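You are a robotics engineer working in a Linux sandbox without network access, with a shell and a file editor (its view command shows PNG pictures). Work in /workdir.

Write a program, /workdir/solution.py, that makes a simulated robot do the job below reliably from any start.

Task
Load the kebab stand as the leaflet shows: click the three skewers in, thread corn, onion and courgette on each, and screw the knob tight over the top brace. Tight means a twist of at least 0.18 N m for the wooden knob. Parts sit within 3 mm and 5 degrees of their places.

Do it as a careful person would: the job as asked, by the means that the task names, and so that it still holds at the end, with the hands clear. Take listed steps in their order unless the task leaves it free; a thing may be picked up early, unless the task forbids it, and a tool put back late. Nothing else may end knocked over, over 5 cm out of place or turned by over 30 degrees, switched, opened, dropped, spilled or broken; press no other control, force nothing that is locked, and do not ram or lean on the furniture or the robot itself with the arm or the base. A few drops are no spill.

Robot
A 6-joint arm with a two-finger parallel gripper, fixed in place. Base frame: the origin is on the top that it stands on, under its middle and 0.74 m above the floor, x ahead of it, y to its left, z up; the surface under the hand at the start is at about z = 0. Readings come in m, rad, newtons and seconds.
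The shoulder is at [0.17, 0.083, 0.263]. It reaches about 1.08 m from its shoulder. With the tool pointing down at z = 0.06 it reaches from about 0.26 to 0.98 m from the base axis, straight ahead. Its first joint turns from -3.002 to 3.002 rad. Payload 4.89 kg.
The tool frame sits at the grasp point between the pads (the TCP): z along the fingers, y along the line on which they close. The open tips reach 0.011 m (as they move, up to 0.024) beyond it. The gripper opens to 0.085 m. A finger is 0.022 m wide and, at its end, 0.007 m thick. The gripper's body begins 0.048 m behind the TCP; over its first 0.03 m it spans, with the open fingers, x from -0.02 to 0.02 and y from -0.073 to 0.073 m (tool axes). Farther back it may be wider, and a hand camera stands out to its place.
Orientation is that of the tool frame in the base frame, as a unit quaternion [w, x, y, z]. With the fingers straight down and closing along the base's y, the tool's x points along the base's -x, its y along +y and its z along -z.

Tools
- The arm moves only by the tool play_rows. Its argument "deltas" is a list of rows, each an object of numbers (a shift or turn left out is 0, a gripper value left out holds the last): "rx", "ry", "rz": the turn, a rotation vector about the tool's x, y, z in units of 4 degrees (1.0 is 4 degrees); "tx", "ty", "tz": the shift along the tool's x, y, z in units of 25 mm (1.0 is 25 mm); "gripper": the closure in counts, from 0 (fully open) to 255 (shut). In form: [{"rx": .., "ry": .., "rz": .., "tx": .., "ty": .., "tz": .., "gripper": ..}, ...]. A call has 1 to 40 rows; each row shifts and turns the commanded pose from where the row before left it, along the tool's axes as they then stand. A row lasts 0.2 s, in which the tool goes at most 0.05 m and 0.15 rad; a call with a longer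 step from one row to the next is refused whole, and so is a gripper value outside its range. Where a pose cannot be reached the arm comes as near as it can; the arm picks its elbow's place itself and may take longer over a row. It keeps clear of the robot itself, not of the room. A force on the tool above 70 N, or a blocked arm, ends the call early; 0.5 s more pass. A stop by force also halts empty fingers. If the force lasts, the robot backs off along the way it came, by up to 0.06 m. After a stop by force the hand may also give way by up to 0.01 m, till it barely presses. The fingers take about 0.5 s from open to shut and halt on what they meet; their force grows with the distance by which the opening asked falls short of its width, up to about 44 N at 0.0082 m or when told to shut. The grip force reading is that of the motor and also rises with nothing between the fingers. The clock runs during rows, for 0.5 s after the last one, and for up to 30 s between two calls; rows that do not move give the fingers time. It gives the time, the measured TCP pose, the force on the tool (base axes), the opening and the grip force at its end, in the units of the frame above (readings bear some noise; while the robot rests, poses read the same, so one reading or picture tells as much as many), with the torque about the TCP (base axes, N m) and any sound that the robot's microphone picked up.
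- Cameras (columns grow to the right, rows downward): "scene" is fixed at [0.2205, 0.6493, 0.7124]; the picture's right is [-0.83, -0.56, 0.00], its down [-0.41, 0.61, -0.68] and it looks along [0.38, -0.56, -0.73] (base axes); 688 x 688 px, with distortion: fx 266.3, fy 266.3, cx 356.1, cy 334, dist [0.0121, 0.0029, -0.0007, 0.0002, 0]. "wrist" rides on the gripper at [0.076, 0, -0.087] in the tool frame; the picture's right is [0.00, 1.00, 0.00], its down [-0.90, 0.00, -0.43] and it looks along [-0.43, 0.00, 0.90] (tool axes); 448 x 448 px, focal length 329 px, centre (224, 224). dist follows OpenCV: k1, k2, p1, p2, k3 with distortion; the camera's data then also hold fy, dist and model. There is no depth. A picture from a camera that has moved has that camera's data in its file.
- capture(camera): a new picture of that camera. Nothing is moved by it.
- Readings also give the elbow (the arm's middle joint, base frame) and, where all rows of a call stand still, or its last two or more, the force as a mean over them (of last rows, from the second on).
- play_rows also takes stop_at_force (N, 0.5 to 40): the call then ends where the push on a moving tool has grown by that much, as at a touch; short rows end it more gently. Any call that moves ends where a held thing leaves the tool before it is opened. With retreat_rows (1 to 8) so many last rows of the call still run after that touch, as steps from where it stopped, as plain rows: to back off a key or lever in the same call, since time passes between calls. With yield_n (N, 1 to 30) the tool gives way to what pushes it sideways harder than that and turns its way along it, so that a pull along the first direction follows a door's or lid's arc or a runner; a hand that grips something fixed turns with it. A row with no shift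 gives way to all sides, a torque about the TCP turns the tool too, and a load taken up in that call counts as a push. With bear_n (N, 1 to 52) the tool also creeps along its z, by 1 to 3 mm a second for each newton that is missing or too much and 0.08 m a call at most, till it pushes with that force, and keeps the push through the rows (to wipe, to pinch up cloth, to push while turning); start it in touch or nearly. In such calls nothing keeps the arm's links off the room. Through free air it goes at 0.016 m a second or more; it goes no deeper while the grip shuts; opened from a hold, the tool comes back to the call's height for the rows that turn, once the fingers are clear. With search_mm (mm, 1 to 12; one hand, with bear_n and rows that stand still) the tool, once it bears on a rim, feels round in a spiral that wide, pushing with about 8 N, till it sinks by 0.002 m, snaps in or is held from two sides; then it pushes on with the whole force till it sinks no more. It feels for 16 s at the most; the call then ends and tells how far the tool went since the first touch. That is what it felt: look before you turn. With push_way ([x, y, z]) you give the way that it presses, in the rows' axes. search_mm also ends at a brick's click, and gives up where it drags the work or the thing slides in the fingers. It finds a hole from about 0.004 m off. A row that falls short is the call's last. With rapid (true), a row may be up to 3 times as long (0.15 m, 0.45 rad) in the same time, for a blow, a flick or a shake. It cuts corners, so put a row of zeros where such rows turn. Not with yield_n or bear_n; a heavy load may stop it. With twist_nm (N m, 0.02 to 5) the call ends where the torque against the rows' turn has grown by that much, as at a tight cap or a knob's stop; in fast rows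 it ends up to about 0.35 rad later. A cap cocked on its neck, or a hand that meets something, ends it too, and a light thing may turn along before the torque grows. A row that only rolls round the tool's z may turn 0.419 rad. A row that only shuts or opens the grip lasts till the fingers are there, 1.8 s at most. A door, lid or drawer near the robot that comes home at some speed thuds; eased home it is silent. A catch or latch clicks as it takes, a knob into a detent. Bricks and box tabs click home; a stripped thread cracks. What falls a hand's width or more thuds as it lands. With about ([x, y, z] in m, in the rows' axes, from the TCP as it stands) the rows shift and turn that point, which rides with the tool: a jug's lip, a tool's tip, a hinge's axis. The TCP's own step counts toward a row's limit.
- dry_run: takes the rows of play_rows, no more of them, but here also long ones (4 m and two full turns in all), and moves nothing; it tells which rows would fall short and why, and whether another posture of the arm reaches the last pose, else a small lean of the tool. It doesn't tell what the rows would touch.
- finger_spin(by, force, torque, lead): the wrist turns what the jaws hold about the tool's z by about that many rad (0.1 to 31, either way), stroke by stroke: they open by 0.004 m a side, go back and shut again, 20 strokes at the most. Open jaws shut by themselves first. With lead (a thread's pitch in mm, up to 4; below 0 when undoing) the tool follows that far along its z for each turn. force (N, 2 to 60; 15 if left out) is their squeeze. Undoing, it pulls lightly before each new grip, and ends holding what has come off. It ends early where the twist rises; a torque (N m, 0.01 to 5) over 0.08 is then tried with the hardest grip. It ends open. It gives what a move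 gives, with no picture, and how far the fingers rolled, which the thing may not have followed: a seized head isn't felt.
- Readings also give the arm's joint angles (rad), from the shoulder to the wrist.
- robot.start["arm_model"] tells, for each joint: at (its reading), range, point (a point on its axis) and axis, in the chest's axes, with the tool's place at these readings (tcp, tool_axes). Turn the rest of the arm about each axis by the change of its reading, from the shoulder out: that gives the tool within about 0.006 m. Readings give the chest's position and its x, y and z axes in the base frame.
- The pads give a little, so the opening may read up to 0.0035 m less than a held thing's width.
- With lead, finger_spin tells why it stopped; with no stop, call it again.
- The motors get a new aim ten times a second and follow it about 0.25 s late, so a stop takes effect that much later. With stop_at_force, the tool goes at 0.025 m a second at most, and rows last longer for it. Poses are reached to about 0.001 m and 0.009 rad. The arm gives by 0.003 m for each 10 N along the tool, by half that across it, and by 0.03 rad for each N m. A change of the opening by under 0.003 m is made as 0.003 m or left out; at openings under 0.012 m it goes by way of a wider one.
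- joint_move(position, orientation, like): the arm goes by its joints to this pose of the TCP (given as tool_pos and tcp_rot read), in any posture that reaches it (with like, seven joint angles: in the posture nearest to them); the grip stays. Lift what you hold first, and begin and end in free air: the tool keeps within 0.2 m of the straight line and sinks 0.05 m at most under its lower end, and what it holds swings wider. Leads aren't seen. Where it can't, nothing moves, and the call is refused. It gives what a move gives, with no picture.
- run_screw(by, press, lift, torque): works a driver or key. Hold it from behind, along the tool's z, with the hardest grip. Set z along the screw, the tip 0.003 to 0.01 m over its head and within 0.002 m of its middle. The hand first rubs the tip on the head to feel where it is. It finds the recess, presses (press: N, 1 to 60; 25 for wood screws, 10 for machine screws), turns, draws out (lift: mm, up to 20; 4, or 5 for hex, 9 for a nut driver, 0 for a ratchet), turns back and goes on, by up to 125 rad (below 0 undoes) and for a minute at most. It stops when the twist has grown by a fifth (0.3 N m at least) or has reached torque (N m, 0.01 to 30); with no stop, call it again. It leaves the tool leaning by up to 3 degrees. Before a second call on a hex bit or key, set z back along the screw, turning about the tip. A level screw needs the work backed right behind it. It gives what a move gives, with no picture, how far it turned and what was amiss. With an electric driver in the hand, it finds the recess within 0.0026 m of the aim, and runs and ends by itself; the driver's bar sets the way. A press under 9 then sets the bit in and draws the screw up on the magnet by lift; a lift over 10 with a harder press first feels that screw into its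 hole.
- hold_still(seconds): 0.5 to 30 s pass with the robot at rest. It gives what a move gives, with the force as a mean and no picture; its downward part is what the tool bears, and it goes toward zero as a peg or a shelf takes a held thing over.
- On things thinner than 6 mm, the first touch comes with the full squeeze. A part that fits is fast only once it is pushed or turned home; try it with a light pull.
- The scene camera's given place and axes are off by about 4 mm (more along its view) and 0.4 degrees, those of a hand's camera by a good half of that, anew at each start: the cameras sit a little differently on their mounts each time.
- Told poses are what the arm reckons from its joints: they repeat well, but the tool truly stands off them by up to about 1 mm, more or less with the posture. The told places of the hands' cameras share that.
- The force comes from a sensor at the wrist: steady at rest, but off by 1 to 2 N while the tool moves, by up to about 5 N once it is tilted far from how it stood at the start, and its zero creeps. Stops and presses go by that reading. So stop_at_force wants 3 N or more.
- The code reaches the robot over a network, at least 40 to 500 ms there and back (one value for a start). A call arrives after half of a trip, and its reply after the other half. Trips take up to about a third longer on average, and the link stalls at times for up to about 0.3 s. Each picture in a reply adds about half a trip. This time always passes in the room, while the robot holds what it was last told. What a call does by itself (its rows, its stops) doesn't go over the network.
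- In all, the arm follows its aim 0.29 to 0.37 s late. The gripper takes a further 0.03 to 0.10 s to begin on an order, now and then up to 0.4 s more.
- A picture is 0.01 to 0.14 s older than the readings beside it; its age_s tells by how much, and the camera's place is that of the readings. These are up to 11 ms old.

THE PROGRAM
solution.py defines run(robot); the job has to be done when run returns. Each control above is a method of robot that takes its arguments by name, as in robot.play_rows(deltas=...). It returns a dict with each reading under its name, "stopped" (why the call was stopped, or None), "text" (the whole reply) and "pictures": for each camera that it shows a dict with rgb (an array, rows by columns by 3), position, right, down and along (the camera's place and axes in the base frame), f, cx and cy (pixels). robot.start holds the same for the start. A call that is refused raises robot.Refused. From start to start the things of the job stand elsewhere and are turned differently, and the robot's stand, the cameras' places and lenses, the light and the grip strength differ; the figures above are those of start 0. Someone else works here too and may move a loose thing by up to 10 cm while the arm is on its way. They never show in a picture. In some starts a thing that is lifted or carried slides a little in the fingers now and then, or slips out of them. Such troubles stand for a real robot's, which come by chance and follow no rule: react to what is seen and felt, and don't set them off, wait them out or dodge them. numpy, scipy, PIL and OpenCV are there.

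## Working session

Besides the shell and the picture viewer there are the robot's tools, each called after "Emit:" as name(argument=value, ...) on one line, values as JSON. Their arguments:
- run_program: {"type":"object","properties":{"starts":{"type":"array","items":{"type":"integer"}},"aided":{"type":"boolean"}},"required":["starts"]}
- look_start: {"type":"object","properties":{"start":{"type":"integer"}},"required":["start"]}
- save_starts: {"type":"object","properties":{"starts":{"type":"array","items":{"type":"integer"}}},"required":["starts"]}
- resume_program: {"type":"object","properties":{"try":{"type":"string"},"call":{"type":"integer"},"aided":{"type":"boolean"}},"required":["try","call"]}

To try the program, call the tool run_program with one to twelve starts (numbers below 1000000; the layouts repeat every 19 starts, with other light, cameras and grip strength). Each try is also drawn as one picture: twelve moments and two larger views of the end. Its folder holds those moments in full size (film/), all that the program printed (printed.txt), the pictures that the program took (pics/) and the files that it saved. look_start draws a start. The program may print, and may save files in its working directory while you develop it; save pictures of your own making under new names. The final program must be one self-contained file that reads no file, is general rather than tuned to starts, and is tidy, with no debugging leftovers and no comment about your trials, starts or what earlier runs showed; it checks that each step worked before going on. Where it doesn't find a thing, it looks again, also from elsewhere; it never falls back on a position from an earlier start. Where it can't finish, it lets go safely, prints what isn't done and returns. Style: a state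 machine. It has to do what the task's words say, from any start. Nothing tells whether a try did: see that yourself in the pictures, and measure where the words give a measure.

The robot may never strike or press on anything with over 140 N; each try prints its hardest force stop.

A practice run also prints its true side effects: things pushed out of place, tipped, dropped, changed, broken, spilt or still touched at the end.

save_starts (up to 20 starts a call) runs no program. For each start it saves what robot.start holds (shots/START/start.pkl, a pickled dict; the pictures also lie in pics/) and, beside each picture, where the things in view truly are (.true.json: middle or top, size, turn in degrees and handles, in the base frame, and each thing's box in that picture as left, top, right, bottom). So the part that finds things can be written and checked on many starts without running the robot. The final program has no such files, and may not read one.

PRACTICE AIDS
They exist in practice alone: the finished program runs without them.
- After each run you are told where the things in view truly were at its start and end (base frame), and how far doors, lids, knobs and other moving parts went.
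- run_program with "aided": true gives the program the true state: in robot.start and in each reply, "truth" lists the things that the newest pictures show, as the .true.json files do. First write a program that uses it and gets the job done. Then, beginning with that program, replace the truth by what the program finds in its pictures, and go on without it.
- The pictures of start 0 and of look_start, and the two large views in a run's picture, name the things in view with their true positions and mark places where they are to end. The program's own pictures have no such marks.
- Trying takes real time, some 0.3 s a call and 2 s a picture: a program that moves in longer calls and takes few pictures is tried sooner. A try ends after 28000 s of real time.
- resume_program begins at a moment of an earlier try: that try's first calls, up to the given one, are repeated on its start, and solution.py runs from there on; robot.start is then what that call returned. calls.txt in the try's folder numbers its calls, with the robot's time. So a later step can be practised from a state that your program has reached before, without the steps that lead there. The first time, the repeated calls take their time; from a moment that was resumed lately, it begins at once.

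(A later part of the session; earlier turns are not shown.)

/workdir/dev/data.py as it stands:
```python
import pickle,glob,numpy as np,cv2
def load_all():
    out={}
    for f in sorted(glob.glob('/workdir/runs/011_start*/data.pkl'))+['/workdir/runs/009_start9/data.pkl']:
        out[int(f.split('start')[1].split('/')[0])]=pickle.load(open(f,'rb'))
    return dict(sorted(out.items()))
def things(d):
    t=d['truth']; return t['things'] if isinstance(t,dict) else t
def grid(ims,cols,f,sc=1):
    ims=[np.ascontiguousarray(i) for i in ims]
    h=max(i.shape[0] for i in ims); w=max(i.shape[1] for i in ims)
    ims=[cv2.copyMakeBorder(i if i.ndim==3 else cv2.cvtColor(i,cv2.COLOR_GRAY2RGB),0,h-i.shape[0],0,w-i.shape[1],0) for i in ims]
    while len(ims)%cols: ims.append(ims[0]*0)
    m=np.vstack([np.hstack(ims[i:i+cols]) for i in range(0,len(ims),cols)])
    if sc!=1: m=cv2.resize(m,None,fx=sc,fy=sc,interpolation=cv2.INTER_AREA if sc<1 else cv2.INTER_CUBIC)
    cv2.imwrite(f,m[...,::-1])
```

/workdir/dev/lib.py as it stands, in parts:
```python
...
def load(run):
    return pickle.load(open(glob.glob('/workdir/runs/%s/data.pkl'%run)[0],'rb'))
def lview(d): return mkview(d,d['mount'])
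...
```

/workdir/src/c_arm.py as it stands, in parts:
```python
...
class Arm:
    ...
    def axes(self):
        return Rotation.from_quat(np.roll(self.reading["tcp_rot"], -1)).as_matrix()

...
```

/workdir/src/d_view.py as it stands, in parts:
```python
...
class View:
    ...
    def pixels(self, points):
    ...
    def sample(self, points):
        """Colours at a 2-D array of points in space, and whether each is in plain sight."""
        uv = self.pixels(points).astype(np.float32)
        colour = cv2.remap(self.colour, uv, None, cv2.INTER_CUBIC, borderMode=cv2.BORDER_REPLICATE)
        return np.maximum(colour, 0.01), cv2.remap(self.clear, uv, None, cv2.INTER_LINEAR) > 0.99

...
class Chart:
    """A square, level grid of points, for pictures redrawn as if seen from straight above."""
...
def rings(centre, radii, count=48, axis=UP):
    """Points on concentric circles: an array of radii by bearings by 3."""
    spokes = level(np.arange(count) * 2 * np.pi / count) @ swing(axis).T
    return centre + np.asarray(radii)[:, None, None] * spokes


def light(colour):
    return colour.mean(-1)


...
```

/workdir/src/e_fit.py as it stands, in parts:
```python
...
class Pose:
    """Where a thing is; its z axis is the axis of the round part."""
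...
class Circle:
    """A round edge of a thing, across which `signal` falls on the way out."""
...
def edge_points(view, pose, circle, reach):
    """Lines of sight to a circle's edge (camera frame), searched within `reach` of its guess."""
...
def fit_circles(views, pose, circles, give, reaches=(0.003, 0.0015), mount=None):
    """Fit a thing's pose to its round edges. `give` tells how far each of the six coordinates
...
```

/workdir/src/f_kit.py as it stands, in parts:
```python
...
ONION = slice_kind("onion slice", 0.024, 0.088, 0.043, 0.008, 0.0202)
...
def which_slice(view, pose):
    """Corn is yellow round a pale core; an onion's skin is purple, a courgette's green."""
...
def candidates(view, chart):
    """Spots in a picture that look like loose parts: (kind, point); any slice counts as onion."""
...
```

```bash
cd /workdir && cat src/h_job.py; cat dev/tail.py dev/build.sh
```

```text
# ---------------------------------------------------------------- what is where

SURVEY_HEIGHT = 0.37
PALM_ON_TIP = SKEWER.seat + ROD - 0.048     # TCP height at which a seated skewer meets the palm
HOVER = 0.065               # the last look at a part is taken from this far above the grasp


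class World:
    """The robot's picture of the table, kept up to date with the hand camera."""

    def __init__(self, arm):
        self.arm = arm
        self.room = Room(View(arm.robot.start["pictures"]["scene"]), arm.kin.pivot)
        self.mount, self.bias = np.zeros(6), np.zeros(3)
        self.camera_places = []     # as stated, from the TCP, each with the tool's axes
        self.parts = []         # loose on the table
        self.rack = []          # the spots of the skewer rack's holes
        self.stand = None
        self.held = None        # the part in the hand, with its pose in the tool frame

    def pilot(self, without=None):
        """A pilot that knows of everything on the table but one thing."""
        points = [thing.surface() for thing in (self.room, self.stand, *self.parts)
                  if thing and thing is not without]
        points += [surface(Pose(spot), [(0.024 * UP, 0.028, 0.0)]) for spot in self.rack]
        return Pilot(self.arm, np.vstack(points), self.held)

    def outward(self, point):
        return bearing(point - self.arm.kin.pivot)

    def carried(self):
        """Where the held part is now."""
        return self.held.pose.carried_by(self.arm.position, self.arm.axes)

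    def capture(self):
        picture = self.arm.robot.capture(camera="wrist")["pictures"]["wrist"]
        self.camera_places.append((picture["position"] - self.arm.position, self.arm.axes))
        view = View(picture, self.mount, self.bias)
        for box in finger_boxes(self.arm.gap):
            view.hide(self.arm.position + corners(box) @ self.arm.axes.T)
        return view

    def calibrate(self, views):
        """Fit the camera's mounting to views of the empty stand from several sides, after taking
        out the share of its stated place that does not turn with the tool."""
        places, axes = zip(*self.camera_places)
        terms = np.vstack([np.hstack([R, np.eye(3)[:, :2]]) for R in axes])
        self.bias = np.r_[np.linalg.lstsq(terms, np.ravel(places), rcond=None)[0][3:], 0]
        for view in views:
            view.bias = self.bias
        fit = fit_circles(views, self.stand.pose, self.stand.circles(), [0.01, 0.01, 0, 0, 0, 0.1],
                          (0.008, 0.003, 0.0015), self.mount)
        if fit.support[1:].mean() < 0.8:
            raise Setback("the pictures of the stand disagree")
        self.mount, self.stand.pose = fit.mount, fit.pose

    def look(self, poses):
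        self.pilot().go(poses)
        return self.capture()

    def note_parts(self, view, centre, half):
        """Bring the list of loose parts up to date round a point; returns those seen."""
        self.room.carve(view)
        if self.stand and self.stand.loads:
            view.hide(self.stand.surface())
        found = find_parts(view, Chart(at_height(centre, 0.027), half, 0.0015))

        def outdated(part):
            colour, clear = view.sample(rings(part.pose.origin, [0.008, 0.012], 12))
            return ((is_table(colour) & clear).mean() > 0.9
                    or any(flat_distance(part.pose.origin, new.pose.origin) < 0.025 for new in found))

        self.parts = [part for part in self.parts if not outdated(part)] + found
        for part in found:
            self.room.exempt(part.pose.origin, 0.075 if part.kind is BRACE else 0.04)
            if part.kind is SKEWER:
                spot = at_height(part.pose.origin, 0)
                self.rack = [old for old in self.rack if norm(old - spot) > 0.025] + [spot]
        return found

    def note_stand(self, view, centre, half):
        """Measure the stand where it was, or else search round a point; true if it is seen."""
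        stand = self.stand or Stand(Pose(np.zeros(3)))
        pose = ((self.stand and fit_stand(view, stand, stand.pose))
                or find_stand(view, stand, centre, half))
        if pose:
            self.stand, stand.pose = stand, pose
            self.room.exempt(pose.origin, TRAY_RADIUS + 0.02)
        return bool(pose)

    def sweep(self, wanted):
        """Look over the table, outwards from the hand, for as long as `wanted` asks for it.
        It takes the mask of unseen places and returns those that still matter."""
        room, arm = self.room, self.arm
        reach = flat_distance(room.ground, arm.kin.pivot)
        unseen = room.table & (reach > 0.2) & (reach < 1.05)
        for _ in range(24):
            gain = room.chart.ring_mean(wanted(unseen), 0, 0.19)
            if gain.max() < 0.03:
                return
            gain *= (reach > 0.28) * np.exp(-flat_distance(room.ground, arm.p) / 0.6)
            target = room.ground[np.unravel_index(gain.argmax(), gain.shape)]
            unseen &= flat_distance(room.ground, target) > 0.1
            try:
                view = self.look(viewpoints(target, self.outward(target), SURVEY_HEIGHT, deg(16)))
            except Setback:
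                if arm.adrift:
                    raise
                continue
            self.note_stand(view, target, 0.33)
            self.note_parts(view, target, 0.33)
            unseen &= ~view.covers(room.ground)

    def watch_stand(self, heading):
        """Look down on the stand and measure it; returns the picture."""
        hang = -(self.held.surface() @ TOOL_DOWN)[:, 2].min() if self.held else 0.025
        for swerve, lift in ((0, 0), (0.6, 0.1), (-0.6, 0.15)):
            before = at_height(self.stand.pose.origin, 0.05)
            view = self.look(viewpoints(before, heading + swerve, POST_TOP + 0.03 + hang + lift, deg(8)))
            masked = copy.copy(view)
            masked.clear = view.clear.copy()
            for cylinder in self.held.kind.body if self.held else ():
                masked.hide(surface(self.carried(), [cylinder]))
            if (self.note_stand(masked, before, 0.25)
                    and flat_distance(self.stand.pose.origin, before) < 0.03):
                return view
        raise Setback("the stand is not to be seen")


# ---------------------------------------------------------------- the job

State = enum.Enum("State", "SURVEY CALIBRATE CHOOSE LOCATE APPROACH GRASP SET_DOWN CARRY CLICK_IN "
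                           "THREAD_ON SEAT_BRACE SCREW_ON VERIFY RECOVER GIVE_UP FINISH DONE")


def heading_of(R):
    return bearing(-R[:, 0])


class Job:
    """The state machine: each state is the method of its name and returns the next state."""

    def __init__(self, robot):
        self.arm = Arm(robot)
        self.world = World(self.arm)
        self.calibrated = False
        self.setbacks = 0
        self.part = None            # the one being fetched
        self.sightings = []         # of that part: (picture, pose)
        self.grasp_pose = None
        self.place = None           # on the stand

    def run(self):
        state = State.SURVEY
        while state is not State.DONE:
            try:
                state = getattr(self, state.name.lower())()
            except Setback as why:
                print(f"{state.name.lower()}: {why}")
                self.setbacks += 1
                state = State.RECOVER if self.setbacks < 8 else State.GIVE_UP

    def still_to_load(self):
        done = len(self.world.stand.loads) if self.world.stand else 0
        return [kind for kind in LEAFLET_ORDER for _ in range(kind.count)][done:]

    def survey(self):
        """Find the stand and the parts, and see what is round them."""
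        arm, world = self.arm, self.world
        todo = self.still_to_load()

        def wanted(unseen):
            have = [part.kind for part in world.parts]
            if not world.stand or any(have.count(kind) < todo.count(kind) for kind in todo):
                return unseen
            spots = np.array([thing.pose.origin for thing in (world.stand, *world.parts)])
            near = flat_distance(world.room.ground[:, :, None], spots).min(-1) < 0.15
            return unseen & near & ~world.room.seen

        arm.line(world.pilot().over(arm.p, arm.R, max(arm.p[2], SURVEY_HEIGHT)))
        arm.settle()
        world.sweep(wanted)
        if not world.stand or todo[0] not in [part.kind for part in world.parts]:
            raise Setback(f"no {todo[0].name if world.stand else 'stand'} was found")
        return State.CHOOSE

    def calibrate(self):
        """Find how the camera really sits on the hand, from all sides of the empty stand."""
        world, stand = self.world, self.world.stand
        views = []
        for swerve, height in ((0, SURVEY_HEIGHT), (-115, 0.215), (0, 0.215), (115, 0.215)):
            centre = at_height(stand.pose.origin, SOCKET_TOP)
            views.append(world.look(viewpoints(centre, world.outward(centre) + deg(swerve), height)))
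            if not world.note_stand(views[-1], centre, 0.25):
                raise Setback("the stand is not where it was")
        world.calibrate(views)
        self.calibrated = True
        return State.CHOOSE

    def choose(self):
        """Take up the leaflet's next step."""
        world, todo = self.world, self.still_to_load()
        if not todo:
            return State.FINISH
        parts = [part for part in world.parts if part.kind is todo[0]]
        if not parts or not world.stand:
            return State.SURVEY
        if not self.calibrated:
            return State.CALIBRATE
        self.part = min(parts, key=lambda part: next(self.grasps(part), [np.inf])[0])
        return State.LOCATE

    def grasps(self, part):
        """Ways to grip a part, best first: (cost, p, R)."""
        kind, axis = part.kind, part.pose.axis
        pinch = part.pose.origin + (kind.grip - 0.012) * axis
        outward = self.world.outward(pinch)
        options = []
        for heading, lean in itertools.product(HEADINGS, LEANS):
            R = attitude(heading, lean, axis)
            cost = (abs(lean) / deg(25) + 0.5 * (lean != 0) + 0.1 * abs(wrap(heading - outward)))
            options.append((cost, pinch - 0.012 * R[:, 2] + 0.008 * abs(np.sin(lean)) * axis, R))
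        return self.world.pilot(without=part).rank(options, kind.width + 0.018, HOVER * axis)

    def sight_part(self, view):
        """Find the wanted part in a picture, wherever it has got to."""
        old = self.part
        found = [part for part in self.world.note_parts(view, old.pose.origin, 0.15)
                 if part.kind is old.kind]
        if not found:
            return False
        self.part = min(found, key=lambda part: flat_distance(part.pose.origin, old.pose.origin))
        if flat_distance(self.part.pose.origin, old.pose.origin) > 0.015:
            self.sightings = []
        self.sightings.append((view, self.part.pose))
        return True

    def locate(self):
        """Look down on the part, and from elsewhere if it does not show."""
        world, centre = self.world, self.part.pose.origin
        _, _, R = next(self.grasps(self.part), (0, 0, attitude(world.outward(centre))))
        self.sightings = []
        for swerve, height, side in ((0, 0.20, 0.05), (0.8, 0.28, -0.06), (-0.8, 0.28, 0.06)):
            if self.sight_part(world.look(viewpoints(centre, heading_of(R) + swerve, height, deg(5), side))):
                return State.APPROACH
            if self.part not in world.parts:
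                break
        world.parts = [part for part in world.parts if part is not self.part]
        raise Setback(f"the {self.part.kind.name} is not where it was")

    def approach(self):
        """Hover over the part in line with the grasp, and measure it from there."""
        arm, world, kind = self.arm, self.world, self.part.kind
        arm.jaws(kind.width + 0.018)
        if len(self.sightings) < 2:
            self.part.pose = Pose(self.part.pose.origin, turn(self.part.pose.yaw * UP))
        for _ in range(4):
            planned = self.part.pose
            p, R = world.pilot().reach(self.grasps(self.part), HOVER * planned.axis)
            if not self.sight_part(world.capture()):
                raise Setback(f"the {kind.name} has gone")
            if len(self.sightings) < 2:
                return State.LOCATE
            pose = measure_part(*zip(*self.sightings), kind)
            if not pose:
                raise Setback(f"the pictures of the {kind.name} disagree")
            self.part.pose = pose
            change = swing(pose.axis) @ swing(planned.axis).T
            self.grasp_pose = pose.origin + change @ (p - planned.origin), change @ R
            if (norm(pose.origin - planned.origin) < 0.012 and norm(pose.axis - planned.axis) < deg(4)
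                    and arm.can_follow([self.grasp_pose])):
                return State.GRASP
        raise Setback(f"the {kind.name} does not keep still")

    def grasp(self):
        arm, world, part = self.arm, self.world, self.part
        kind, axis = part.kind, part.pose.axis
        p, R = self.grasp_pose
        arm.line(p + 0.045 * axis + 0.015 * axis * (kind is SKEWER), R)
        if arm.feel(p, 8):
            raise Setback(f"the fingers met something on the way to the {kind.name}")
        arm.jaws(kind.width - 0.005)
        if not -0.0045 < arm.gap - kind.width < 0.003:
            raise Setback(f"the fingers closed to {arm.gap:.4f} m on the {kind.name}")
        pose = part.pose.seen_from(arm.position, arm.axes)
        pose.origin[1] = 0
        world.held = Part(kind, pose)
        world.parts.remove(part)
        arm.line(p + 0.04 * axis, step=0.012)
        leaning = -pose.axis[2] < np.cos(deg(3))
        return State.SET_DOWN if kind is KNOB and leaning else State.CARRY

    def tool_pose(self, pose):
        """Where the tool has to be for the held part to have this pose."""
        held = self.world.held.pose
        R = pose.axes @ held.axes.T
        return pose.origin - R @ held.origin, R

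    def lower(self, z, force, step=0.005):
        """Feel the held part down to a height; returns by how much it stays above it."""
        arm = self.arm
        origin = self.world.held.pose.carried_by(arm.p, arm.R).origin
        arm.feel(arm.p + (z - origin[2]) * UP, force, step)
        return self.world.carried().origin[2] - z

    def release(self):
        """Open the fingers and lift them clear."""
        arm, world = self.arm, self.world
        arm.jaws(world.held.kind.width + 0.014)
        world.held = None
        arm.line(world.pilot().over(arm.p, arm.R, arm.p[2] + 0.08), step=0.025)
        arm.settle()

    def set_down(self):
        """Stand the held part on a free spot in easy reach, to be gripped afresh."""
        arm, world = self.arm, self.world
        kind, room, pilot = world.held.kind, world.room, world.pilot()
        free = ndimage.binary_erosion(room.bare & room.table, iterations=6)
        reach = flat_distance(room.ground, arm.kin.pivot)
        spots = room.ground[free & (reach > 0.38) & (reach < 0.82)]
        space = np.minimum(KDTree(pilot.obstacles[:, :2]).query(spots[:, :2])[0], 0.09)
        spot = spots[np.argmax(space - 0.05 * flat_distance(spots, arm.p))]
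        poses = (Pose(spot + kind.top * UP, turn(yaw * UP)) for yaw in HEADINGS)
        options = [(norm(rotvec(arm.R.T @ R)) / 5, p, R) for p, R in map(self.tool_pose, poses)]
        pilot.reach(pilot.rank(options, kind.width + 0.014, HOVER * UP), 0.02 * UP)
        self.lower(kind.top - 0.003, 4, 0.003)
        self.part = Part(kind, Pose(spot + kind.top * UP))
        world.parts.append(self.part)
        self.release()
        return State.LOCATE

    def placings(self):
        """Ways to hold the part over a place that is ready for it, best first: (cost, p, R)."""
        world, stand, kind = self.world, self.world.stand, self.world.held.kind
        yaws = np.arange(3) * 2 * np.pi / 3 if kind is BRACE else HEADINGS
        seat = stand.seat(kind, self.place)
        inward = bearing(stand.pose.origin - seat.origin)
        options = []
        for yaw in yaws:
            p, R = self.tool_pose(seat.changed(np.r_[0, 0, 0, yaw * UP]))
            cost = 0.1 * abs(self.arm.kin.frame(p, R)[3])
            if self.place is not None:
                cost += 0.2 * abs(wrap(heading_of(R) - inward))
            options.append((cost, p + (self.lowest(kind) - kind.seat) * UP, R))
        return world.pilot().rank(options, kind.width + 0.014, 0.08 * UP)

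    def carry(self):
        """Bring the part over its place, measuring the stand on the way."""
        arm, world, stand = self.arm, self.world, self.world.stand
        kind = world.held.kind
        self.place = None
        if kind.count == 3:
            self.place = next(k for k in range(3) if (kind, k) not in stand.loads)
        _, _, R = next(self.placings(), (0, 0, arm.R))
        view = world.watch_stand(heading_of(R))
        self.check_grip(view)
        rise = POST_TOP + 0.012 + kind.depth - self.lowest(kind)
        world.pilot().reach(self.placings(), rise * UP)
        return {SKEWER: State.CLICK_IN, BRACE: State.SEAT_BRACE,
                KNOB: State.SCREW_ON}.get(kind, State.THREAD_ON)

    def lowest(self, kind):
        """How far down the hand can bring a part before a skewer's point meets the palm."""
        return max(kind.seat, PALM_ON_TIP + 0.005 - kind.grip) if kind in SLICES else kind.seat

    def check_grip(self, view):
        pass

    def click_in(self):
        """Put the peg into its socket, and press on the skewer's point with the palm."""
        arm, world = self.arm, self.world
        arm.line(arm.p + (SOCKET_TOP + PEG + 0.012 - world.carried().origin[2]) * UP)
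        if self.lower(SKEWER.seat - 0.003, 8, 0.003) > 0.010:
            raise Setback("the skewer's peg missed its socket")
        rod = world.carried()
        if -arm.R[2, 2] < np.cos(deg(3)):
            arm.jaws(0.02)
            arm.line(at_height(rod.origin, SKEWER.seat + SKEWER.grip + 0.004), attitude(heading_of(arm.R)))
            arm.jaws(0)
        arm.sounds.clear()
        for depth in np.arange(0.014, 0.032, 0.003):
            stopped = arm.follow(arm.straight(at_height(arm.p, PALM_ON_TIP - depth), arm.R, 0.004))
            if stopped or arm.heard("snap", "click") or arm.force[2] > 55:
                break
        arm.follow(arm.straight(at_height(arm.p, PALM_ON_TIP), arm.R, 0.01))
        self.release()
        return State.VERIFY

    def thread_on(self):
        """Lower the slice over the skewer as far as the palm allows, and let it slide home."""
        arm, world = self.arm, self.world
        kind, tip = world.held.kind, SKEWER.seat + ROD
        lowest = self.lowest(kind) + 0.001
        if lowest + self.lower(lowest, 5) - kind.depth > tip - 0.014:
            raise Setback(f"the {kind.name} did not go onto its skewer")
        self.release()
        return State.VERIFY

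    def seat_brace(self):
        if self.lower(BRACE.seat - 0.003, 6, 0.003) > 0.006:
            raise Setback("the brace did not go down over the post and the skewers")
        self.release()
        return State.VERIFY

    def screw_on(self):
        return State.DONE

    def verify(self):
        """Look whether the part sits where it should."""
        world, stand, kind = self.world, self.world.stand, self.part.kind
        stand.loads.append((kind, self.place))
        view = world.watch_stand(heading_of(self.arm.R))
        seat = stand.seat(kind, self.place)
        fit = fit_circles([view], seat, kind.circles[:1], [0.002, 0.002, 0, 0, 0, 0])
        _say(kind.name, fit.support, fit.radii, (fit.pose.origin - seat.origin).round(4))
        self.setbacks = 0
        return State.CHOOSE

    def recover(self):
        return State.GIVE_UP

    def give_up(self):
        print("Not done:", ", ".join(kind.name for kind in self.still_to_load()))
        return State.DONE

    def finish(self):
        return State.DONE


def run(robot):
    Job(robot).run()

# ---- development logging (not part of the final program)
import pickle as _pk, time as _tm, traceback as _tb
_LOG=[]; _J=[None]; _S=['']
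def _say(*a): print(*a,file=_F,flush=True)
class _Proxy:
    def __init__(s,r): s._r=r; s.start=r.start; s.Refused=r.Refused; s.n=0
    def __getattr__(s,k):
        f=getattr(s._r,k)
        def g(**kw):
            r=f(**kw); s.n+=1; j=_J[0]
            if k=='capture':
                a=j.arm; w=j.world
                _LOG.append(dict(n=s.n,tag=_S[0],pic=dict(r['pictures']['wrist']),p=a.position,R=a.axes,gap=a.gap,truth=r.get('truth'),mount=w.mount.copy(),bias=w.bias.copy(),
                   held=w.held and (w.held.kind.name,w.held.pose.origin,w.held.pose.axes),stand=w.stand and (w.stand.pose.origin,w.stand.pose.axes,[(k.name,p) for k,p in w.stand.loads])))
                _say('  #%d pic %d'%(s.n,len(_LOG)-1))
            elif k=='dry_run':
                if 'fall short' in r['text']: _say('  #%d dry: %s'%(s.n,r['text'][:170].replace('\n',' ')))
            else:
                _say('  #%d %s n=%d %s t=%.0f p=%s F=%s T=%s gap=%.4f %s %s'%(s.n,k[:5],len(kw.get('deltas',[])),{a:b for a,b in kw.items() if a not in('deltas','position','orientation','like')} or '',r['t'],r['tool_pos'],np.round(r['ft_force'],1).tolist(),np.round(r['ft_torque'],2).tolist(),r['finger_gap'],r.get('heard') or '',(r['stopped'] or '').replace('the force on the tool changed by as much as was asked','FORCE')[:110].split('; the commanded')[0]))
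                for ln in r['text'].splitlines():
                    if re.search('short|reach|felt|rolled|stroke',ln): _say('     >',ln[:300])
            return r
        return g
def _wrap(name):
    f=getattr(Job,name)
    def g(self):
        _S[0]=name; _say(name.upper(),'cpu=%.0f'%_tm.process_time(),self.part and (self.part.kind.name,self.part.pose.origin.round(4).tolist(),round(np.degrees(self.part.pose.tilt),1)))
        try: return f(self)
        except Setback as e: _say('  SETBACK',e); raise
    setattr(Job,name,g)
for _s in State:
    if _s is not State.DONE: _wrap(_s.name.lower())
def run(robot):
    global _F
    _F=open('log.txt','w'); j=_J[0]=Job(_Proxy(robot))
    try:
        if '_prepare' in globals(): _prepare(j)
        else: j.run()
    except Exception: print(_tb.format_exc()[-1500:])
    _say('END cpu=%.0f'%_tm.process_time(),'mount',j.world.mount.round(4),j.world.bias.round(4))
    w=j.world
    _pk.dump(dict(log=_LOG,room=w.room.surface(),parts=[(p.kind.name,p.pose.origin) for p in w.parts],table=w.room.table,seen=w.room.seen),open('data.pkl','wb'))
#!/bin/bash
cd /workdir; python3 - "$@" <<'PY'
import glob,sys
parts=[open(f).read().strip('\n') for f in sorted(glob.glob('src/[a-z]_*.py'))]
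s='\n\n\n'.join(parts)+'\n'
if sys.argv[1:]!=['final']:
    s+=open('dev/tail.py').read()
    for f in sys.argv[1:]: s+=open(f).read()
open('solution.py','w').write(s); compile(s,'solution.py','exec')
PY
```

```bash
cd /workdir && tail -30 runs/015_start9/log.txt; echo ------; tail -32 runs/015_start14/log.txt; cat dev/lib.py dev/pics.py
```

```text
  #189 play_ n=1  t=286 p=[0.4336, -0.087, 0.0761] F=[-0.5, -0.5, 1.1] T=[0.08, -0.06, 0.01] gap=0.0611  
  #190 play_ n=9 {'stop_at_force': 8} t=289 p=[0.4336, -0.0872, 0.0309] F=[-0.5, -0.7, 0.3] T=[0.11, -0.07, 0.01] gap=0.0611  
  #191 play_ n=1  t=290 p=[0.4336, -0.0872, 0.0313] F=[-1.3, 0.1, 0.9] T=[0.0, -0.15, 0.0] gap=0.0407  
  #192 play_ n=4  t=292 p=[0.4334, -0.0873, 0.0715] F=[-0.5, -0.3, -0.3] T=[0.04, -0.06, -0.01] gap=0.0407  
CARRY cpu=15 ('onion slice', [0.4349, -0.0877, 0.024], np.float64(0.0))
  #194 play_ n=30  t=299 p=[0.5436, -0.263, 0.217] F=[-0.6, -0.2, -0.3] T=[0.04, -0.08, 0.0] gap=0.0407  
  #195 pic 35
  #197 play_ n=5  t=302 p=[0.6278, -0.308, 0.1985] F=[-0.5, -0.7, 0.1] T=[0.11, -0.05, 0.02] gap=0.0407  
THREAD_ON cpu=16 ('onion slice', [0.4349, -0.0877, 0.024], np.float64(0.0))
  #198 play_ n=19 {'stop_at_force': 5} t=307 p=[0.6271, -0.3082, 0.1059] F=[-0.3, -0.6, 0.5] T=[0.1, 0.01, 0.02] gap=0.0407  
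  #199 play_ n=1  t=308 p=[0.6271, -0.3082, 0.1058] F=[-0.1, -0.4, 0.4] T=[0.06, -0.01, 0.0] gap=0.0573  
  #200 play_ n=4  t=310 p=[0.6267, -0.3078, 0.1854] F=[-0.5, 0.1, -0.3] T=[-0.01, -0.06, -0.01] gap=0.0573  
VERIFY cpu=16 ('onion slice', [0.4349, -0.0877, 0.024], np.float64(0.0))
  #202 play_ n=5  t=312 p=[0.543, -0.2628, 0.211] F=[-0.1, -0.1, 0.4] T=[0.03, -0.01, 0.0] gap=0.0573  
  #203 pic 36
onion slice [0.95744681] [0.02026685] [ 0.0004 -0.0008  0.    ]
CHOOSE cpu=16 ('onion slice', [0.4349, -0.0877, 0.024], np.float64(0.0))
LOCATE cpu=18 ('onion slice', [0.2355, -0.2011, 0.028], np.float64(10.8))
  #205 play_ n=23  t=320 p=[0.3069, -0.197, 0.2006] F=[-1.4, -0.6, 0.4] T=[0.1, -0.2, 0.01] gap=0.0573  
  #206 pic 37
  #208 play_ n=9  t=324 p=[0.2867, -0.2561, 0.2804] F=[-0.6, 0.0, 0.5] T=[0.01, -0.08, -0.01] gap=0.0573  
  #209 pic 38
APPROACH cpu=18 ('onion slice', [0.2333, -0.2004, 0.028], np.float64(1.9))
  #210 play_ n=1  t=326 p=[0.2867, -0.2559, 0.2804] F=[-0.5, -0.1, 0.6] T=[0.01, -0.06, -0.01] gap=0.0611  
  #212 play_ n=11  t=329 p=[0.2332, -0.2019, 0.1017] F=[-1.0, 0.2, 0.5] T=[-0.04, -0.12, -0.01] gap=0.0611  
  #213 pic 39
  SETBACK the onion slice has gone
RECOVER cpu=19 ('onion slice', [0.2333, -0.2004, 0.028], np.float64(0.0))
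GIVE_UP cpu=19 ('onion slice', [0.2333, -0.2004, 0.028], np.float64(0.0))
END cpu=19 mount [ 0.0003 -0.     -0.0015  0.0014  0.0008  0.0005] [0.0011 0.0005 0.    ]
------
  #193 play_ n=5  t=307 p=[0.1854, 0.5399, 0.2045] F=[0.5, -1.6, 1.0] T=[0.17, 0.13, 0.06] gap=0.0424  
THREAD_ON cpu=22 ('corn wheel', [0.4117, 0.5648, 0.03], np.float64(0.0))
  #194 play_ n=20 {'stop_at_force': 5} t=312 p=[0.1853, 0.5402, 0.1085] F=[-0.1, -1.5, 1.1] T=[0.18, 0.05, 0.06] gap=0.0424  
  #195 play_ n=1  t=313 p=[0.1853, 0.5402, 0.1086] F=[0.1, -1.6, 1.4] T=[0.18, 0.05, 0.06] gap=0.0588  
  #196 play_ n=4  t=315 p=[0.1856, 0.54, 0.1887] F=[0.4, -1.4, 0.3] T=[0.17, 0.11, 0.04] gap=0.0588  
VERIFY cpu=22 ('corn wheel', [0.4117, 0.5648, 0.03], np.float64(0.0))
  #198 play_ n=5  t=317 p=[0.2364, 0.6232, 0.2111] F=[-0.3, -0.4, 0.1] T=[0.05, -0.04, 0.0] gap=0.0588  
  #199 pic 36
corn wheel [0.875] [0.01361914] [0.0002 0.0002 0.    ]
CHOOSE cpu=23 ('corn wheel', [0.4117, 0.5648, 0.03], np.float64(0.0))
LOCATE cpu=24 ('onion slice', [0.3627, 0.1597, 0.028], np.float64(0.7))
  #201 play_ n=17  t=325 p=[0.3851, 0.2307, 0.2009] F=[0.4, -0.3, 0.3] T=[0.03, 0.07, 0.01] gap=0.0584  
  #202 pic 37
APPROACH cpu=25 ('onion slice', [0.3677, 0.1597, 0.028], np.float64(2.3))
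  #203 play_ n=1  t=327 p=[0.3851, 0.2308, 0.201] F=[0.2, -0.3, 0.3] T=[0.03, 0.05, 0.0] gap=0.0616  
  #205 play_ n=6  t=330 p=[0.369, 0.1601, 0.1018] F=[0.1, -0.5, 0.8] T=[0.06, 0.03, 0.02] gap=0.0616  
  #206 pic 38
GRASP cpu=25 ('onion slice', [0.3686, 0.1598, 0.024], np.float64(0.0))
  #208 play_ n=1  t=332 p=[0.3698, 0.1603, 0.0784] F=[0.0, -0.6, 0.2] T=[0.07, 0.01, 0.02] gap=0.0616  
  #209 play_ n=9 {'stop_at_force': 8} t=335 p=[0.3699, 0.1605, 0.0333] F=[-0.2, -0.3, 0.4] T=[0.02, 0.0, 0.02] gap=0.0616  
  #210 play_ n=1  t=337 p=[0.3701, 0.1604, 0.0327] F=[0.4, -0.2, 0.4] T=[0.03, 0.05, 0.02] gap=0.0420  
  #211 play_ n=4  t=339 p=[0.3696, 0.1601, 0.0728] F=[-0.3, -0.1, -0.7] T=[0.02, -0.04, -0.01] gap=0.0420  
CARRY cpu=25 ('onion slice', [0.3686, 0.1598, 0.024], np.float64(0.0))
  #213 play_ n=24  t=346 p=[0.1747, 0.5897, 0.2189] F=[-0.2, -0.6, -0.3] T=[0.08, -0.02, 0.0] gap=0.0420  
  #214 pic 39
  #216 play_ n=5  t=349 p=[0.2674, 0.5875, 0.2011] F=[-0.5, -0.4, 0.1] T=[0.04, -0.05, 0.02] gap=0.0420  
THREAD_ON cpu=26 ('onion slice', [0.3686, 0.1598, 0.024], np.float64(0.0))
  #217 play_ n=19 {'stop_at_force': 5} t=351 p=[0.2666, 0.5878, 0.1758] F=[-0.4, -0.7, -0.4] T=[0.08, -0.06, 0.0] gap=0.0420  stopped in row 7: FORCE
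  SETBACK the onion slice did not go onto its skewer
RECOVER cpu=26 ('onion slice', [0.3686, 0.1598, 0.024], np.float64(0.0))
GIVE_UP cpu=26 ('onion slice', [0.3686, 0.1598, 0.024], np.float64(0.0))
END cpu=26 mount [-0.0002  0.0018 -0.0001 -0.0024 -0.0027 -0.0009] [-0.0016  0.0008  0.    ]
import sys,glob; sys.path.insert(0,'/workdir/dev')
from data import *
exec(''.join(open(f).read() for f in sorted(glob.glob('/workdir/src/[a-z]_*.py'))))
np.set_printoptions(precision=4,suppress=True,linewidth=200)
def mkview(d,mount=np.zeros(6)):
    v=View(d['pic'],mount,d.get('bias',np.zeros(3)))
    for b in finger_boxes(d['gap']): v.hide(d['p']+corners(b)@d['R'].T)
    return v
def show(v,c,half,cell,mark=None):
    ch=Chart(c,half,cell); col,ok=v.sample(ch.points); im=np.clip(col*115*(0.6+0.4*ok[...,None]),0,255).astype(np.uint8)
    return im
def load(run):
    return pickle.load(open(glob.glob('/workdir/runs/%s/data.pkl'%run)[0],'rb'))
def lview(d): return mkview(d,d['mount'])
def lab(im,t,sc=1): return cv2.putText(np.ascontiguousarray(cv2.resize(im,None,fx=sc,fy=sc)),t,(2,14),0,0.5,(255,255,0))
exec(open('/workdir/dev/lib.py').read())
# usage: pics.py cols scale run:i,j,k ...
ims=[]
for a in sys.argv[3:]:
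    r,ii=a.split(':'); L=load(r)['log']
    for i in ii.split(','): ims.append(lab(L[int(i)]['pic']['rgb'],'%s %s %s'%(r,i,L[int(i)]['tag'])))
grid(ims,int(sys.argv[1]),'/workdir/dev/v.png',float(sys.argv[2]))
```

```bash
cd /workdir && python3 dev/pics.py 4 0.9 015_start9:-2,-1 015_start14:-3,-1; ls runs/015_start14 runs/015_start14/film
```

```text
runs/015_start14:
calls.txt
data.pkl
film
film.png
log.txt
pics
printed.txt
solution.py

runs/015_start14/film:
00_0s.png
01_24s.png
02_40s.png
03_62s.png
04_82s.png
05_107s.png
06_127s.png
07_161s.png
08_194s.png
09_246s.png
10_289s.png
11_351s.png
```

View /workdir/dev/v.png

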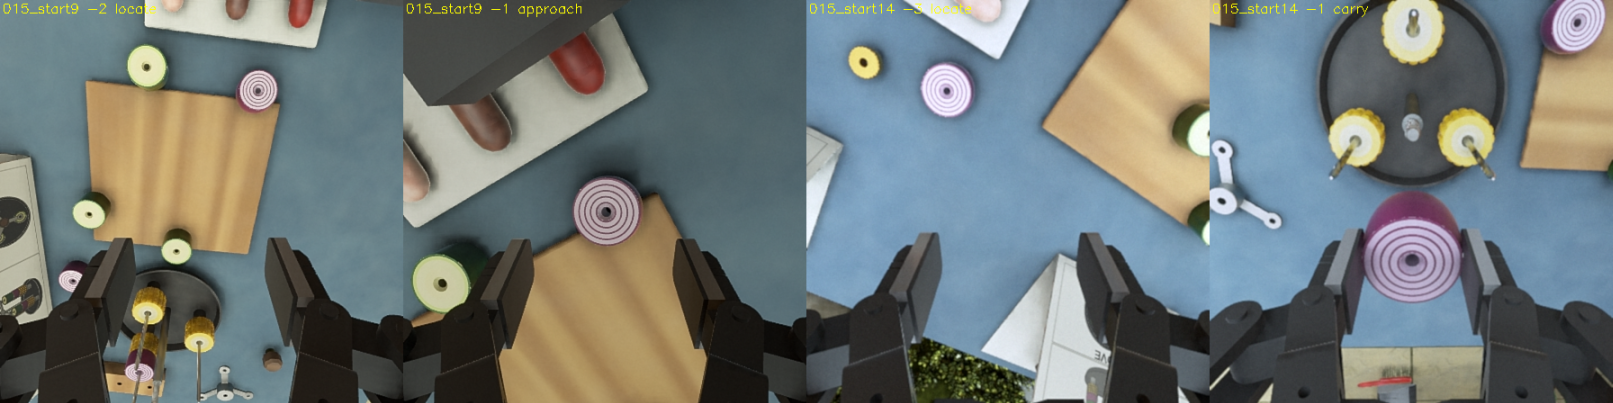

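```bash
cd /workdir && cat dev/t4.py dev/data.py; cat > dev/t9.py <<'E'
exec(open('/workdir/dev/lib.py').read())
L=load('015_start9')['log']
for i in (37,38,39):
    d=L[i]; v=lview(d)
    print([ (t['name'],t.get('middle') or t.get('top')) for t in d['truth'] if 'onion' in t['name']])
    c=np.array([0.2345,-0.2005,0.027])
    col=v.sample(rings(c,np.arange(0,0.031,0.002)))[0]
    print(light(col).mean(1).round(2))
    print(np.percentile(light(col[3:9]),[5,15,50,85]))
    print([(k.name,p) for k,p in candidates(v,Chart(c,0.15,0.0015))])
print(L[39]['truth'][0])
E
python3 dev/t9.py
```

```text
exec(open('/workdir/dev/lib.py').read())
import time
A=load_all(); M=pickle.load(open('/workdir/dev/mounts.pkl','rb'))
NM={'steel skewer':SKEWER,'corn wheel':CORN,'onion slice':ONION,'courgette slice':COURGETTE,'top brace':BRACE,'wooden knob':KNOB}
FP=[]; FN=[]; t0=time.time(); n=0; ok=0; E={}
for s,D in A.items():
    prev=None
    for i,d in enumerate(D):
        v=mkview(d,M.get(s,np.zeros(6))); n+=1
        ch=Chart(v.footprint(0.027),0.33,0.0015)
        found=find_parts(v,ch)
        T=[(NM[t['name']],at_height(t['centre'],0.03),t) for t in things(d) if t['name'] in NM]
        for p in found:
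            m=[c for k,c,t in T if k is p.kind and flat_distance(c,p.pose.origin)<(0.03 if k is BRACE else 0.015)]
            if not m: FP.append((0,p.kind.name,s,i,show(v,p.pose.origin,0.05,0.001)))
            else: ok+=1
        for k,c,t in T:
            if v.sample(rings(c,[0.001,0.07 if k is BRACE else 0.024]))[1].all() and v.slant(c)<deg(45) and not any(p.kind is k and flat_distance(c,p.pose.origin)<0.03 for p in found):
                FN.append((k.name,s,i,show(v,c,0.05,0.001)))
        st=[t for t in things(d) if t['name']=='kebab stand']
        g=find_stand(v,Stand(Pose(np.zeros(3))),v.footprint(0.02),0.33)
        if g and not(st and flat_distance(g.origin,st[0]['centre'])<0.008): FP.append((0,'stand',s,i,show(v,g.origin,0.1,0.002)))
        if not g and st and v.sample(rings(at_height(st[0]['centre'],0.02),[0.065]))[1].all() and v.slant(at_height(st[0]['centre'],0))<deg(40): FN.append(('stand',s,i,show(v,at_height(st[0]['centre'],0.02),0.1,0.002)))
        if prev and prev[0]==d['tag'] and d['tag'] in NM and s:
            for p in found:
                q=[q for q in prev[2] if q.kind is p.kind and flat_distance(q.pose.origin,p.pose.origin)<0.02]
                t=[t for k,c,t in T if k is p.kind and flat_distance(c,p.pose.origin)<0.03]
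                if q and t and p.kind is NM[d['tag']]:
                    t=t[0]; m=measure_part([prev[1],v],[q[0].pose,p.pose],p.kind)
                    if m is None: print('none',s,i,p.kind.name); continue
                    if t['tilt']>2 or m.tilt>0: print(s,p.kind.name,t['tilt'],np.degrees(m.tilt).round(1),((m.point([0,0,-p.kind.top/2])-t['centre'])*1e3).round(1))
                    else: E.setdefault(p.kind.name,[]).append([flat_distance(m.origin,t['centre'])*1e3,(m.origin[2]-(0.032 if p.kind is SKEWER else t['foot_top_z'][1]))*1e3])
        prev=(d['tag'],v,found)
print((time.time()-t0)/n,ok,len(FP),len(FN))
for k,x in E.items(): print(k,len(x),np.percentile(x,[0,50,100],axis=0).T.round(1).tolist())
def lab(im,t): return cv2.putText(np.ascontiguousarray(cv2.resize(im,None,fx=1.3,fy=1.3)),t,(2,12),0,0.4,(255,255,0))
grid([lab(x[4],'%s %d/%d'%(x[1][:4],x[2],x[3])) for x in FP[:36]]+[lab(x[3],'FN %s %d/%d'%(x[0][:4],x[1],x[2])) for x in FN[:36]],12,'dev/v.png')
import pickle,glob,numpy as np,cv2
def load_all():
    out={}
    for f in sorted(glob.glob('/workdir/runs/011_start*/data.pkl'))+['/workdir/runs/009_start9/data.pkl']:
        out[int(f.split('start')[1].split('/')[0])]=pickle.load(open(f,'rb'))
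    return dict(sorted(out.items()))
def things(d):
    t=d['truth']; return t['things'] if isinstance(t,dict) else t
def grid(ims,cols,f,sc=1):
    ims=[np.ascontiguousarray(i) for i in ims]
    h=max(i.shape[0] for i in ims); w=max(i.shape[1] for i in ims)
    ims=[cv2.copyMakeBorder(i if i.ndim==3 else cv2.cvtColor(i,cv2.COLOR_GRAY2RGB),0,h-i.shape[0],0,w-i.shape[1],0) for i in ims]
    while len(ims)%cols: ims.append(ims[0]*0)
    m=np.vstack([np.hstack(ims[i:i+cols]) for i in range(0,len(ims),cols)])
    if sc!=1: m=cv2.resize(m,None,fx=sc,fy=sc,interpolation=cv2.INTER_AREA if sc<1 else cv2.INTER_CUBIC)
    cv2.imwrite(f,m[...,::-1])
[('onion slice', None), ('onion slice', None), ('onion slice', None)]
[0.39 0.5  1.24 1.44 1.54 1.35 1.6  1.37 1.6  1.53 1.07 0.66 0.69 0.73 0.78 0.83]
[0.9508 1.0558 1.6637 1.7452]
[('top brace', array([ 0.224, -0.322,  0.027])), ('top brace', array([ 0.236 , -0.2005,  0.027 ])), ('onion slice', array([ 0.224, -0.322,  0.027]))]
[('onion slice', None), ('onion slice', None), ('onion slice', None)]
[0.49 0.59 1.16 1.48 1.51 1.46 1.55 1.42 1.56 1.52 1.26 0.65 0.71 0.73 0.79 0.84]
[1.0059 1.1297 1.5673 1.7639]
[('top brace', array([ 0.2255, -0.322 ,  0.027 ])), ('top brace', array([ 0.2345, -0.2035,  0.027 ])), ('onion slice', array([ 0.224 , -0.3205,  0.027 ])), ('onion slice', array([ 0.2345, -0.2005,  0.027 ]))]
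[('onion slice', None), ('onion slice', None), ('onion slice', None)]
[0.53 0.36 1.31 1.33 1.83 1.33 1.75 1.26 1.67 1.41 1.63 0.88 0.73 0.8  0.88 0.93]
[0.8866 1.0156 1.7864 1.848 ]
[('top brace', array([ 0.2315, -0.1975,  0.027 ])), ('top brace', array([ 0.185, -0.157,  0.027])), ('onion slice', array([ 0.2345, -0.202 ,  0.027 ]))]
{'name': 'kebab stand', 'centre': [0.581, -0.279, 0.078], 'size': [0.176, 0.176, 0.156], 'yaw': 177.0, 'tilt': 0, 'foot_top_z': [0.0, 0.156]}
```

```bash
cd /workdir && cat > dev/t9.py <<'E'
exec(open('/workdir/dev/lib.py').read())
L=load('015_start9')['log']
d=L[39]; v=lview(d)
print([t for t in d['truth'] if 'onion' in t['name']])
point=np.array([0.2345,-0.202,0.027])
rim = fit_circles([v], Pose(point), [Circle((0, 0, 0), 0.021, oval=0.0008)],[0.003, 0.003, 0, 0.1, 0.1, 0], (0.0035,))
print(rim)
print(which_slice(v,rim.pose).name)
f=fit_circles([v],rim.pose,ONION.circles,[0.003,0.003,0,0.1,0.1,0],(0.0035,0.0012)); print(f)
im=cv2.resize(d['pic']['rgb'][180:290,170:280],None,fx=6,fy=6,interpolation=cv2.INTER_CUBIC)
r,_=edge_points(v,Pose(point),Circle((0, 0, 0), 0.021, oval=0.0008),0.0035)
for u in v.pixels(v.origin+r@v.axes.T): cv2.circle(im,tuple(((u+0.5-[170,180])*6).astype(int)),2,(0,255,0),-1)
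cv2.imwrite('dev/v.png',im[...,::-1])
E
python3 dev/t9.py
```

```text
[{'name': 'onion slice', 'centre': [0.236, -0.2, 0.018], 'size': [0.044, 0.042, 0.024], 'yaw': 62.0, 'tilt': 17, 'foot_top_z': [-0.002, 0.038]}, {'name': 'onion slice', 'centre': [0.525, -0.421, 0.012], 'size': [0.044, 0.042, 0.024], 'yaw': -25.0, 'tilt': 0, 'foot_top_z': [0.0, 0.024]}, {'name': 'onion slice', 'centre': [0.626, -0.309, 0.076], 'size': [0.044, 0.042, 0.024], 'yaw': -131.0, 'tilt': 0, 'foot_top_z': [0.064, 0.088]}]
Fit(pose=Pose(origin=array([ 0.2347, -0.2012,  0.027 ]), axes=array([[ 0.9999, -0.0001, -0.0154],
       [-0.0001,  1.    , -0.0067],
       [ 0.0154,  0.0067,  0.9999]])), support=array([1.]), error=np.float64(3.858503942710337e-05), radii=array([0.0207]), mount=array([0., 0., 0., 0., 0., 0.]))
onion slice
Fit(pose=Pose(origin=array([ 0.2346, -0.2012,  0.027 ]), axes=array([[ 0.9967,  0.0007, -0.0809],
       [ 0.    ,  1.    ,  0.0094],
       [ 0.0809, -0.0094,  0.9967]])), support=array([1.]), error=np.float64(2.803447634260357e-05), radii=array([0.0204]), mount=array([0., 0., 0., 0., 0., 0.]))
```

View /workdir/dev/v.png

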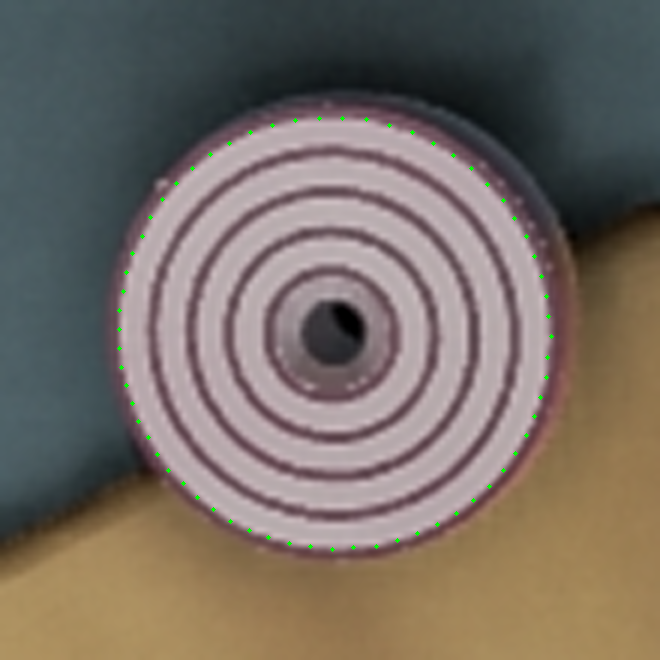

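```bash
cd /workdir && tail -4 runs/015_start14/calls.txt; head -3 runs/015_start14/calls.txt; df -h . | tail -1; du -sh runs; ls dev; python3 - <<'E'
import pickle
d=pickle.load(open('shots/0/start.pkl','rb')); print(d.keys()); print(d['text'][:1500])
E
```

```text
214 345.9 s capture
215 346.8 s dry_run
216 348.8 s play_rows
217 351.2 s play_rows
1 1.5 s play_rows
2 2.7 s joint_move
3 3.1 s dry_run
/dev/vda        252G  2.0G   80G   3% /
565M	runs
base.py
build.sh
c1.py
data.py
e1.py
e2.py
e3.py
e4.py
e5.py
e6.py
geo.py
l.png
lib.py
mont.py
mounts.pkl
pics.py
room.py
s.png
t.py
t1.py
t2.py
t3.py
t4.py
t5.py
t6.py
t7.py
t9.py
tail.py
v.png
v0.png
w.png
dict_keys(['stopped', 'text', 't', 'tool_pos', 'tcp_rot', 'ft_force', 'ft_torque', 'finger_gap', 'finger_force', 'joint angles', 'elbow', 'chest position', 'chest axes', 'pictures', 'arm_model'])
t: 0.0
tool_pos: [0.4426, -0.2873, 0.3397]
tcp_rot: [0.0, 0.0, 1.0, 0.0]
ft_force: [0.0, 0.0, 0.0]
ft_torque: [0.0, 0.0, 0.0]
finger_gap: 0.0853
finger_force: 0.1
joint angles: [-0.929, -0.042, 0.0, 1.887, 1.845, 1.571, -0.929]
elbow: [0.0552, 0.019, 0.6882]
chest position: [0.0001, -0.0, 0.2632]
chest axes: [[1.0, 0.0, 0.0], [0.0, 1.0, 0.0], [0.0, 0.0, 1.0]]
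```

```bash
cd /workdir && cat > solution.py <<'E'
import numpy as np
def run(robot):
    def say(r): print(r['tool_pos'],r['tcp_rot'],np.round(r['ft_force'],1),np.round(r['ft_torque'],2),r['finger_gap'],r['stopped'])
    say(robot.start); print(robot.start.keys())
    import os; print(os.getcwd(), os.path.exists('/workdir/runs/015_start14/log.txt'))
    say(robot.play_rows(deltas=[{'tz':0.8}]))
    for i in range(12):
        say(robot.play_rows(deltas=[{'tz':0.05}]))
    for i in range(3):
        say(robot.play_rows(deltas=[{'tz':0.2}],stop_at_force=15))
E
```

```text
(no output)
```

Emit:
resume_program(try="015_start14", call=216)

```text
start 14: the program ran to its end; ended at 368 s after 16 calls; force stops 0; side effects: kb onion2 is still touched; picture: runs/016_start14/film.png
truly, at the start (base frame, m): kebab stand middle [0.214, 0.589, 0.078], turned 89.0 degrees; corn wheel middle [0.424, 0.293, 0.015], turned -57.0 degrees; corn wheel middle [0.382, 0.648, 0.015], turned -106.0 degrees; corn wheel middle [0.412, 0.565, 0.015], turned 133.0 degrees; onion slice middle [0.273, 0.456, 0.02], turned -26.0 degrees; onion slice middle [0.226, 0.209, 0.012], turned 88.0 degrees; onion slice middle [0.369, 0.16, 0.012], turned 79.0 degrees; courgette slice middle [0.144, 0.362, 0.022], turned 120.0 degrees; courgette slice middle [0.284, 0.371, 0.022], turned 73.0 degrees; courgette slice middle [0.347, 0.453, 0.022], turned 114.0 degrees; top brace middle [0.109, 0.807, 0.009], turned -158.0 degrees; steel skewer middle [0.306, 0.762, 0.078], turned -106.0 degrees; steel skewer middle [0.358, 0.747, 0.078], turned -106.0 degrees; steel skewer middle [0.411, 0.732, 0.078], turned -106.0 degrees; wooden knob middle [0.299, 0.832, 0.016],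 turned 135.0 degrees; vegetable board middle [0.25, 0.361, 0.004], turned -93.0 degrees
truly, at the end (base frame, m): kebab stand middle [0.214, 0.589, 0.078], turned 89.0 degrees; corn wheel middle [0.267, 0.587, 0.049], turned 79.0 degrees; corn wheel middle [0.189, 0.636, 0.049], turned -174.0 degrees; corn wheel middle [0.187, 0.543, 0.049], turned -166.0 degrees; onion slice middle [0.273, 0.456, 0.02], turned -26.0 degrees; onion slice middle [0.226, 0.209, 0.012], turned 88.0 degrees; onion slice middle [0.268, 0.588, 0.131], turned -132.0 degrees; courgette slice middle [0.144, 0.362, 0.022], turned 120.0 degrees; courgette slice middle [0.284, 0.371, 0.022], turned 73.0 degrees; courgette slice middle [0.347, 0.453, 0.022], turned 114.0 degrees; top brace middle [0.109, 0.807, 0.009], turned -158.0 degrees; steel skewer middle [0.189, 0.635, 0.08], turned 125.0 degrees; steel skewer middle [0.267, 0.588, 0.08], turned 44.0 degrees; steel skewer middle [0.187, 0.543, 0.08], turned -47.0 degrees; wooden knob middle [0.299, 0.832, 0.016], turned 135.0 degrees; skewer block middle [0.359, 0.747, 0.012], turned -106.0 degrees
[0.2675, 0.5875, 0.2011] [-0.002, 1.0, -0.007, 0.0] [-0.5 -0.4  0.1] [ 0.04 -0.05  0.02] 0.042 None
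dict_keys(['stopped', 'text', 't', 'tool_pos', 'tcp_rot', 'ft_force', 'ft_torque', 'finger_gap', 'finger_force', 'joint angles', 'elbow', "joints allow a turn about the tool's z of", 'chest position', 'chest axes', 'pictures', 'arm_model'])
/workdir/runs/016_start14 True
[0.2675, 0.5875, 0.1811] [-0.002, 1.0, -0.007, 0.0] [-0.3 -0.4 -0.1] [ 0.04 -0.02  0.  ] 0.042 None
[0.2674, 0.5875, 0.18] [-0.002, 1.0, -0.007, 0.0] [-0.2 -0.2  0.4] [ 0.02 -0.02  0.01] 0.042 None
[0.2673, 0.5877, 0.1789] [-0.002, 1.0, -0.007, 0.0] [-0.2 -0.4  0.2] [ 0.05 -0.02  0.02] 0.042 None
[0.267, 0.5876, 0.1779] [-0.002, 1.0, -0.007, 0.0] [ 0.2 -0.7  0.2] [0.11 0.05 0.02] 0.042 None
[0.2671, 0.5877, 0.1767] [-0.002, 1.0, -0.007, 0.0] [ 0.1 -0.6  0. ] [0.07 0.02 0.01] 0.042 None
[0.2669, 0.5874, 0.1751] [-0.002, 1.0, -0.007, -0.001] [-0.9 -1.6  1.1] [0.11 0.05 0.02] 0.042 None
[0.2667, 0.5877, 0.1742] [0.0, 1.0, -0.007, -0.001] [-1.8 -2.9  1.3] [0.01 0.03 0.01] 0.0416 None
[0.2667, 0.5874, 0.173] [-0.002, 1.0, -0.007, -0.002] [-3.  -1.6  1.1] [0.1  0.07 0.01] 0.042 None
[0.2669, 0.5877, 0.1717] [-0.001, 1.0, -0.007, -0.001] [-2.1 -2.1  1.2] [0.03 0.07 0.01] 0.0416 None
[0.2667, 0.5875, 0.1703] [-0.002, 1.0, -0.007, 0.0] [-0.7 -1.4  0.1] [0.09 0.01 0.  ] 0.042 None
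[0.2668, 0.5878, 0.1693] [0.0, 1.0, -0.007, -0.002] [-3.1 -3.1  1. ] [0.02 0.09 0.02] 0.0416 None
[0.2669, 0.5874, 0.1685] [-0.002, 1.0, -0.007, -0.002] [-2.7 -1.8  1.3] [0.04 0.08 0.02] 0.042 None
[0.2669, 0.5877, 0.1665] [-0.002, 1.0, -0.007, -0.002] [-3.3 -1.5  1.7] [-0.05 -0.01  0.02] 0.042 None
[0.2669, 0.5874, 0.1618] [-0.002, 1.0, -0.007, -0.001] [-3.6 -1.7  1.3] [ 0.09 -0.05  0.01] 0.042 None
[0.2667, 0.5876, 0.1564] [-0.002, 1.0, -0.007, -0.001] [-2.4 -1.1  0.8] [0.02 0.11 0.02] 0.042 None
[0.2668, 0.5878, 0.1513] [-0.001, 1.0, -0.007, -0.001] [-1.6 -3.1  1.2] [-0.06  0.08  0.02] 0.0416 None
```

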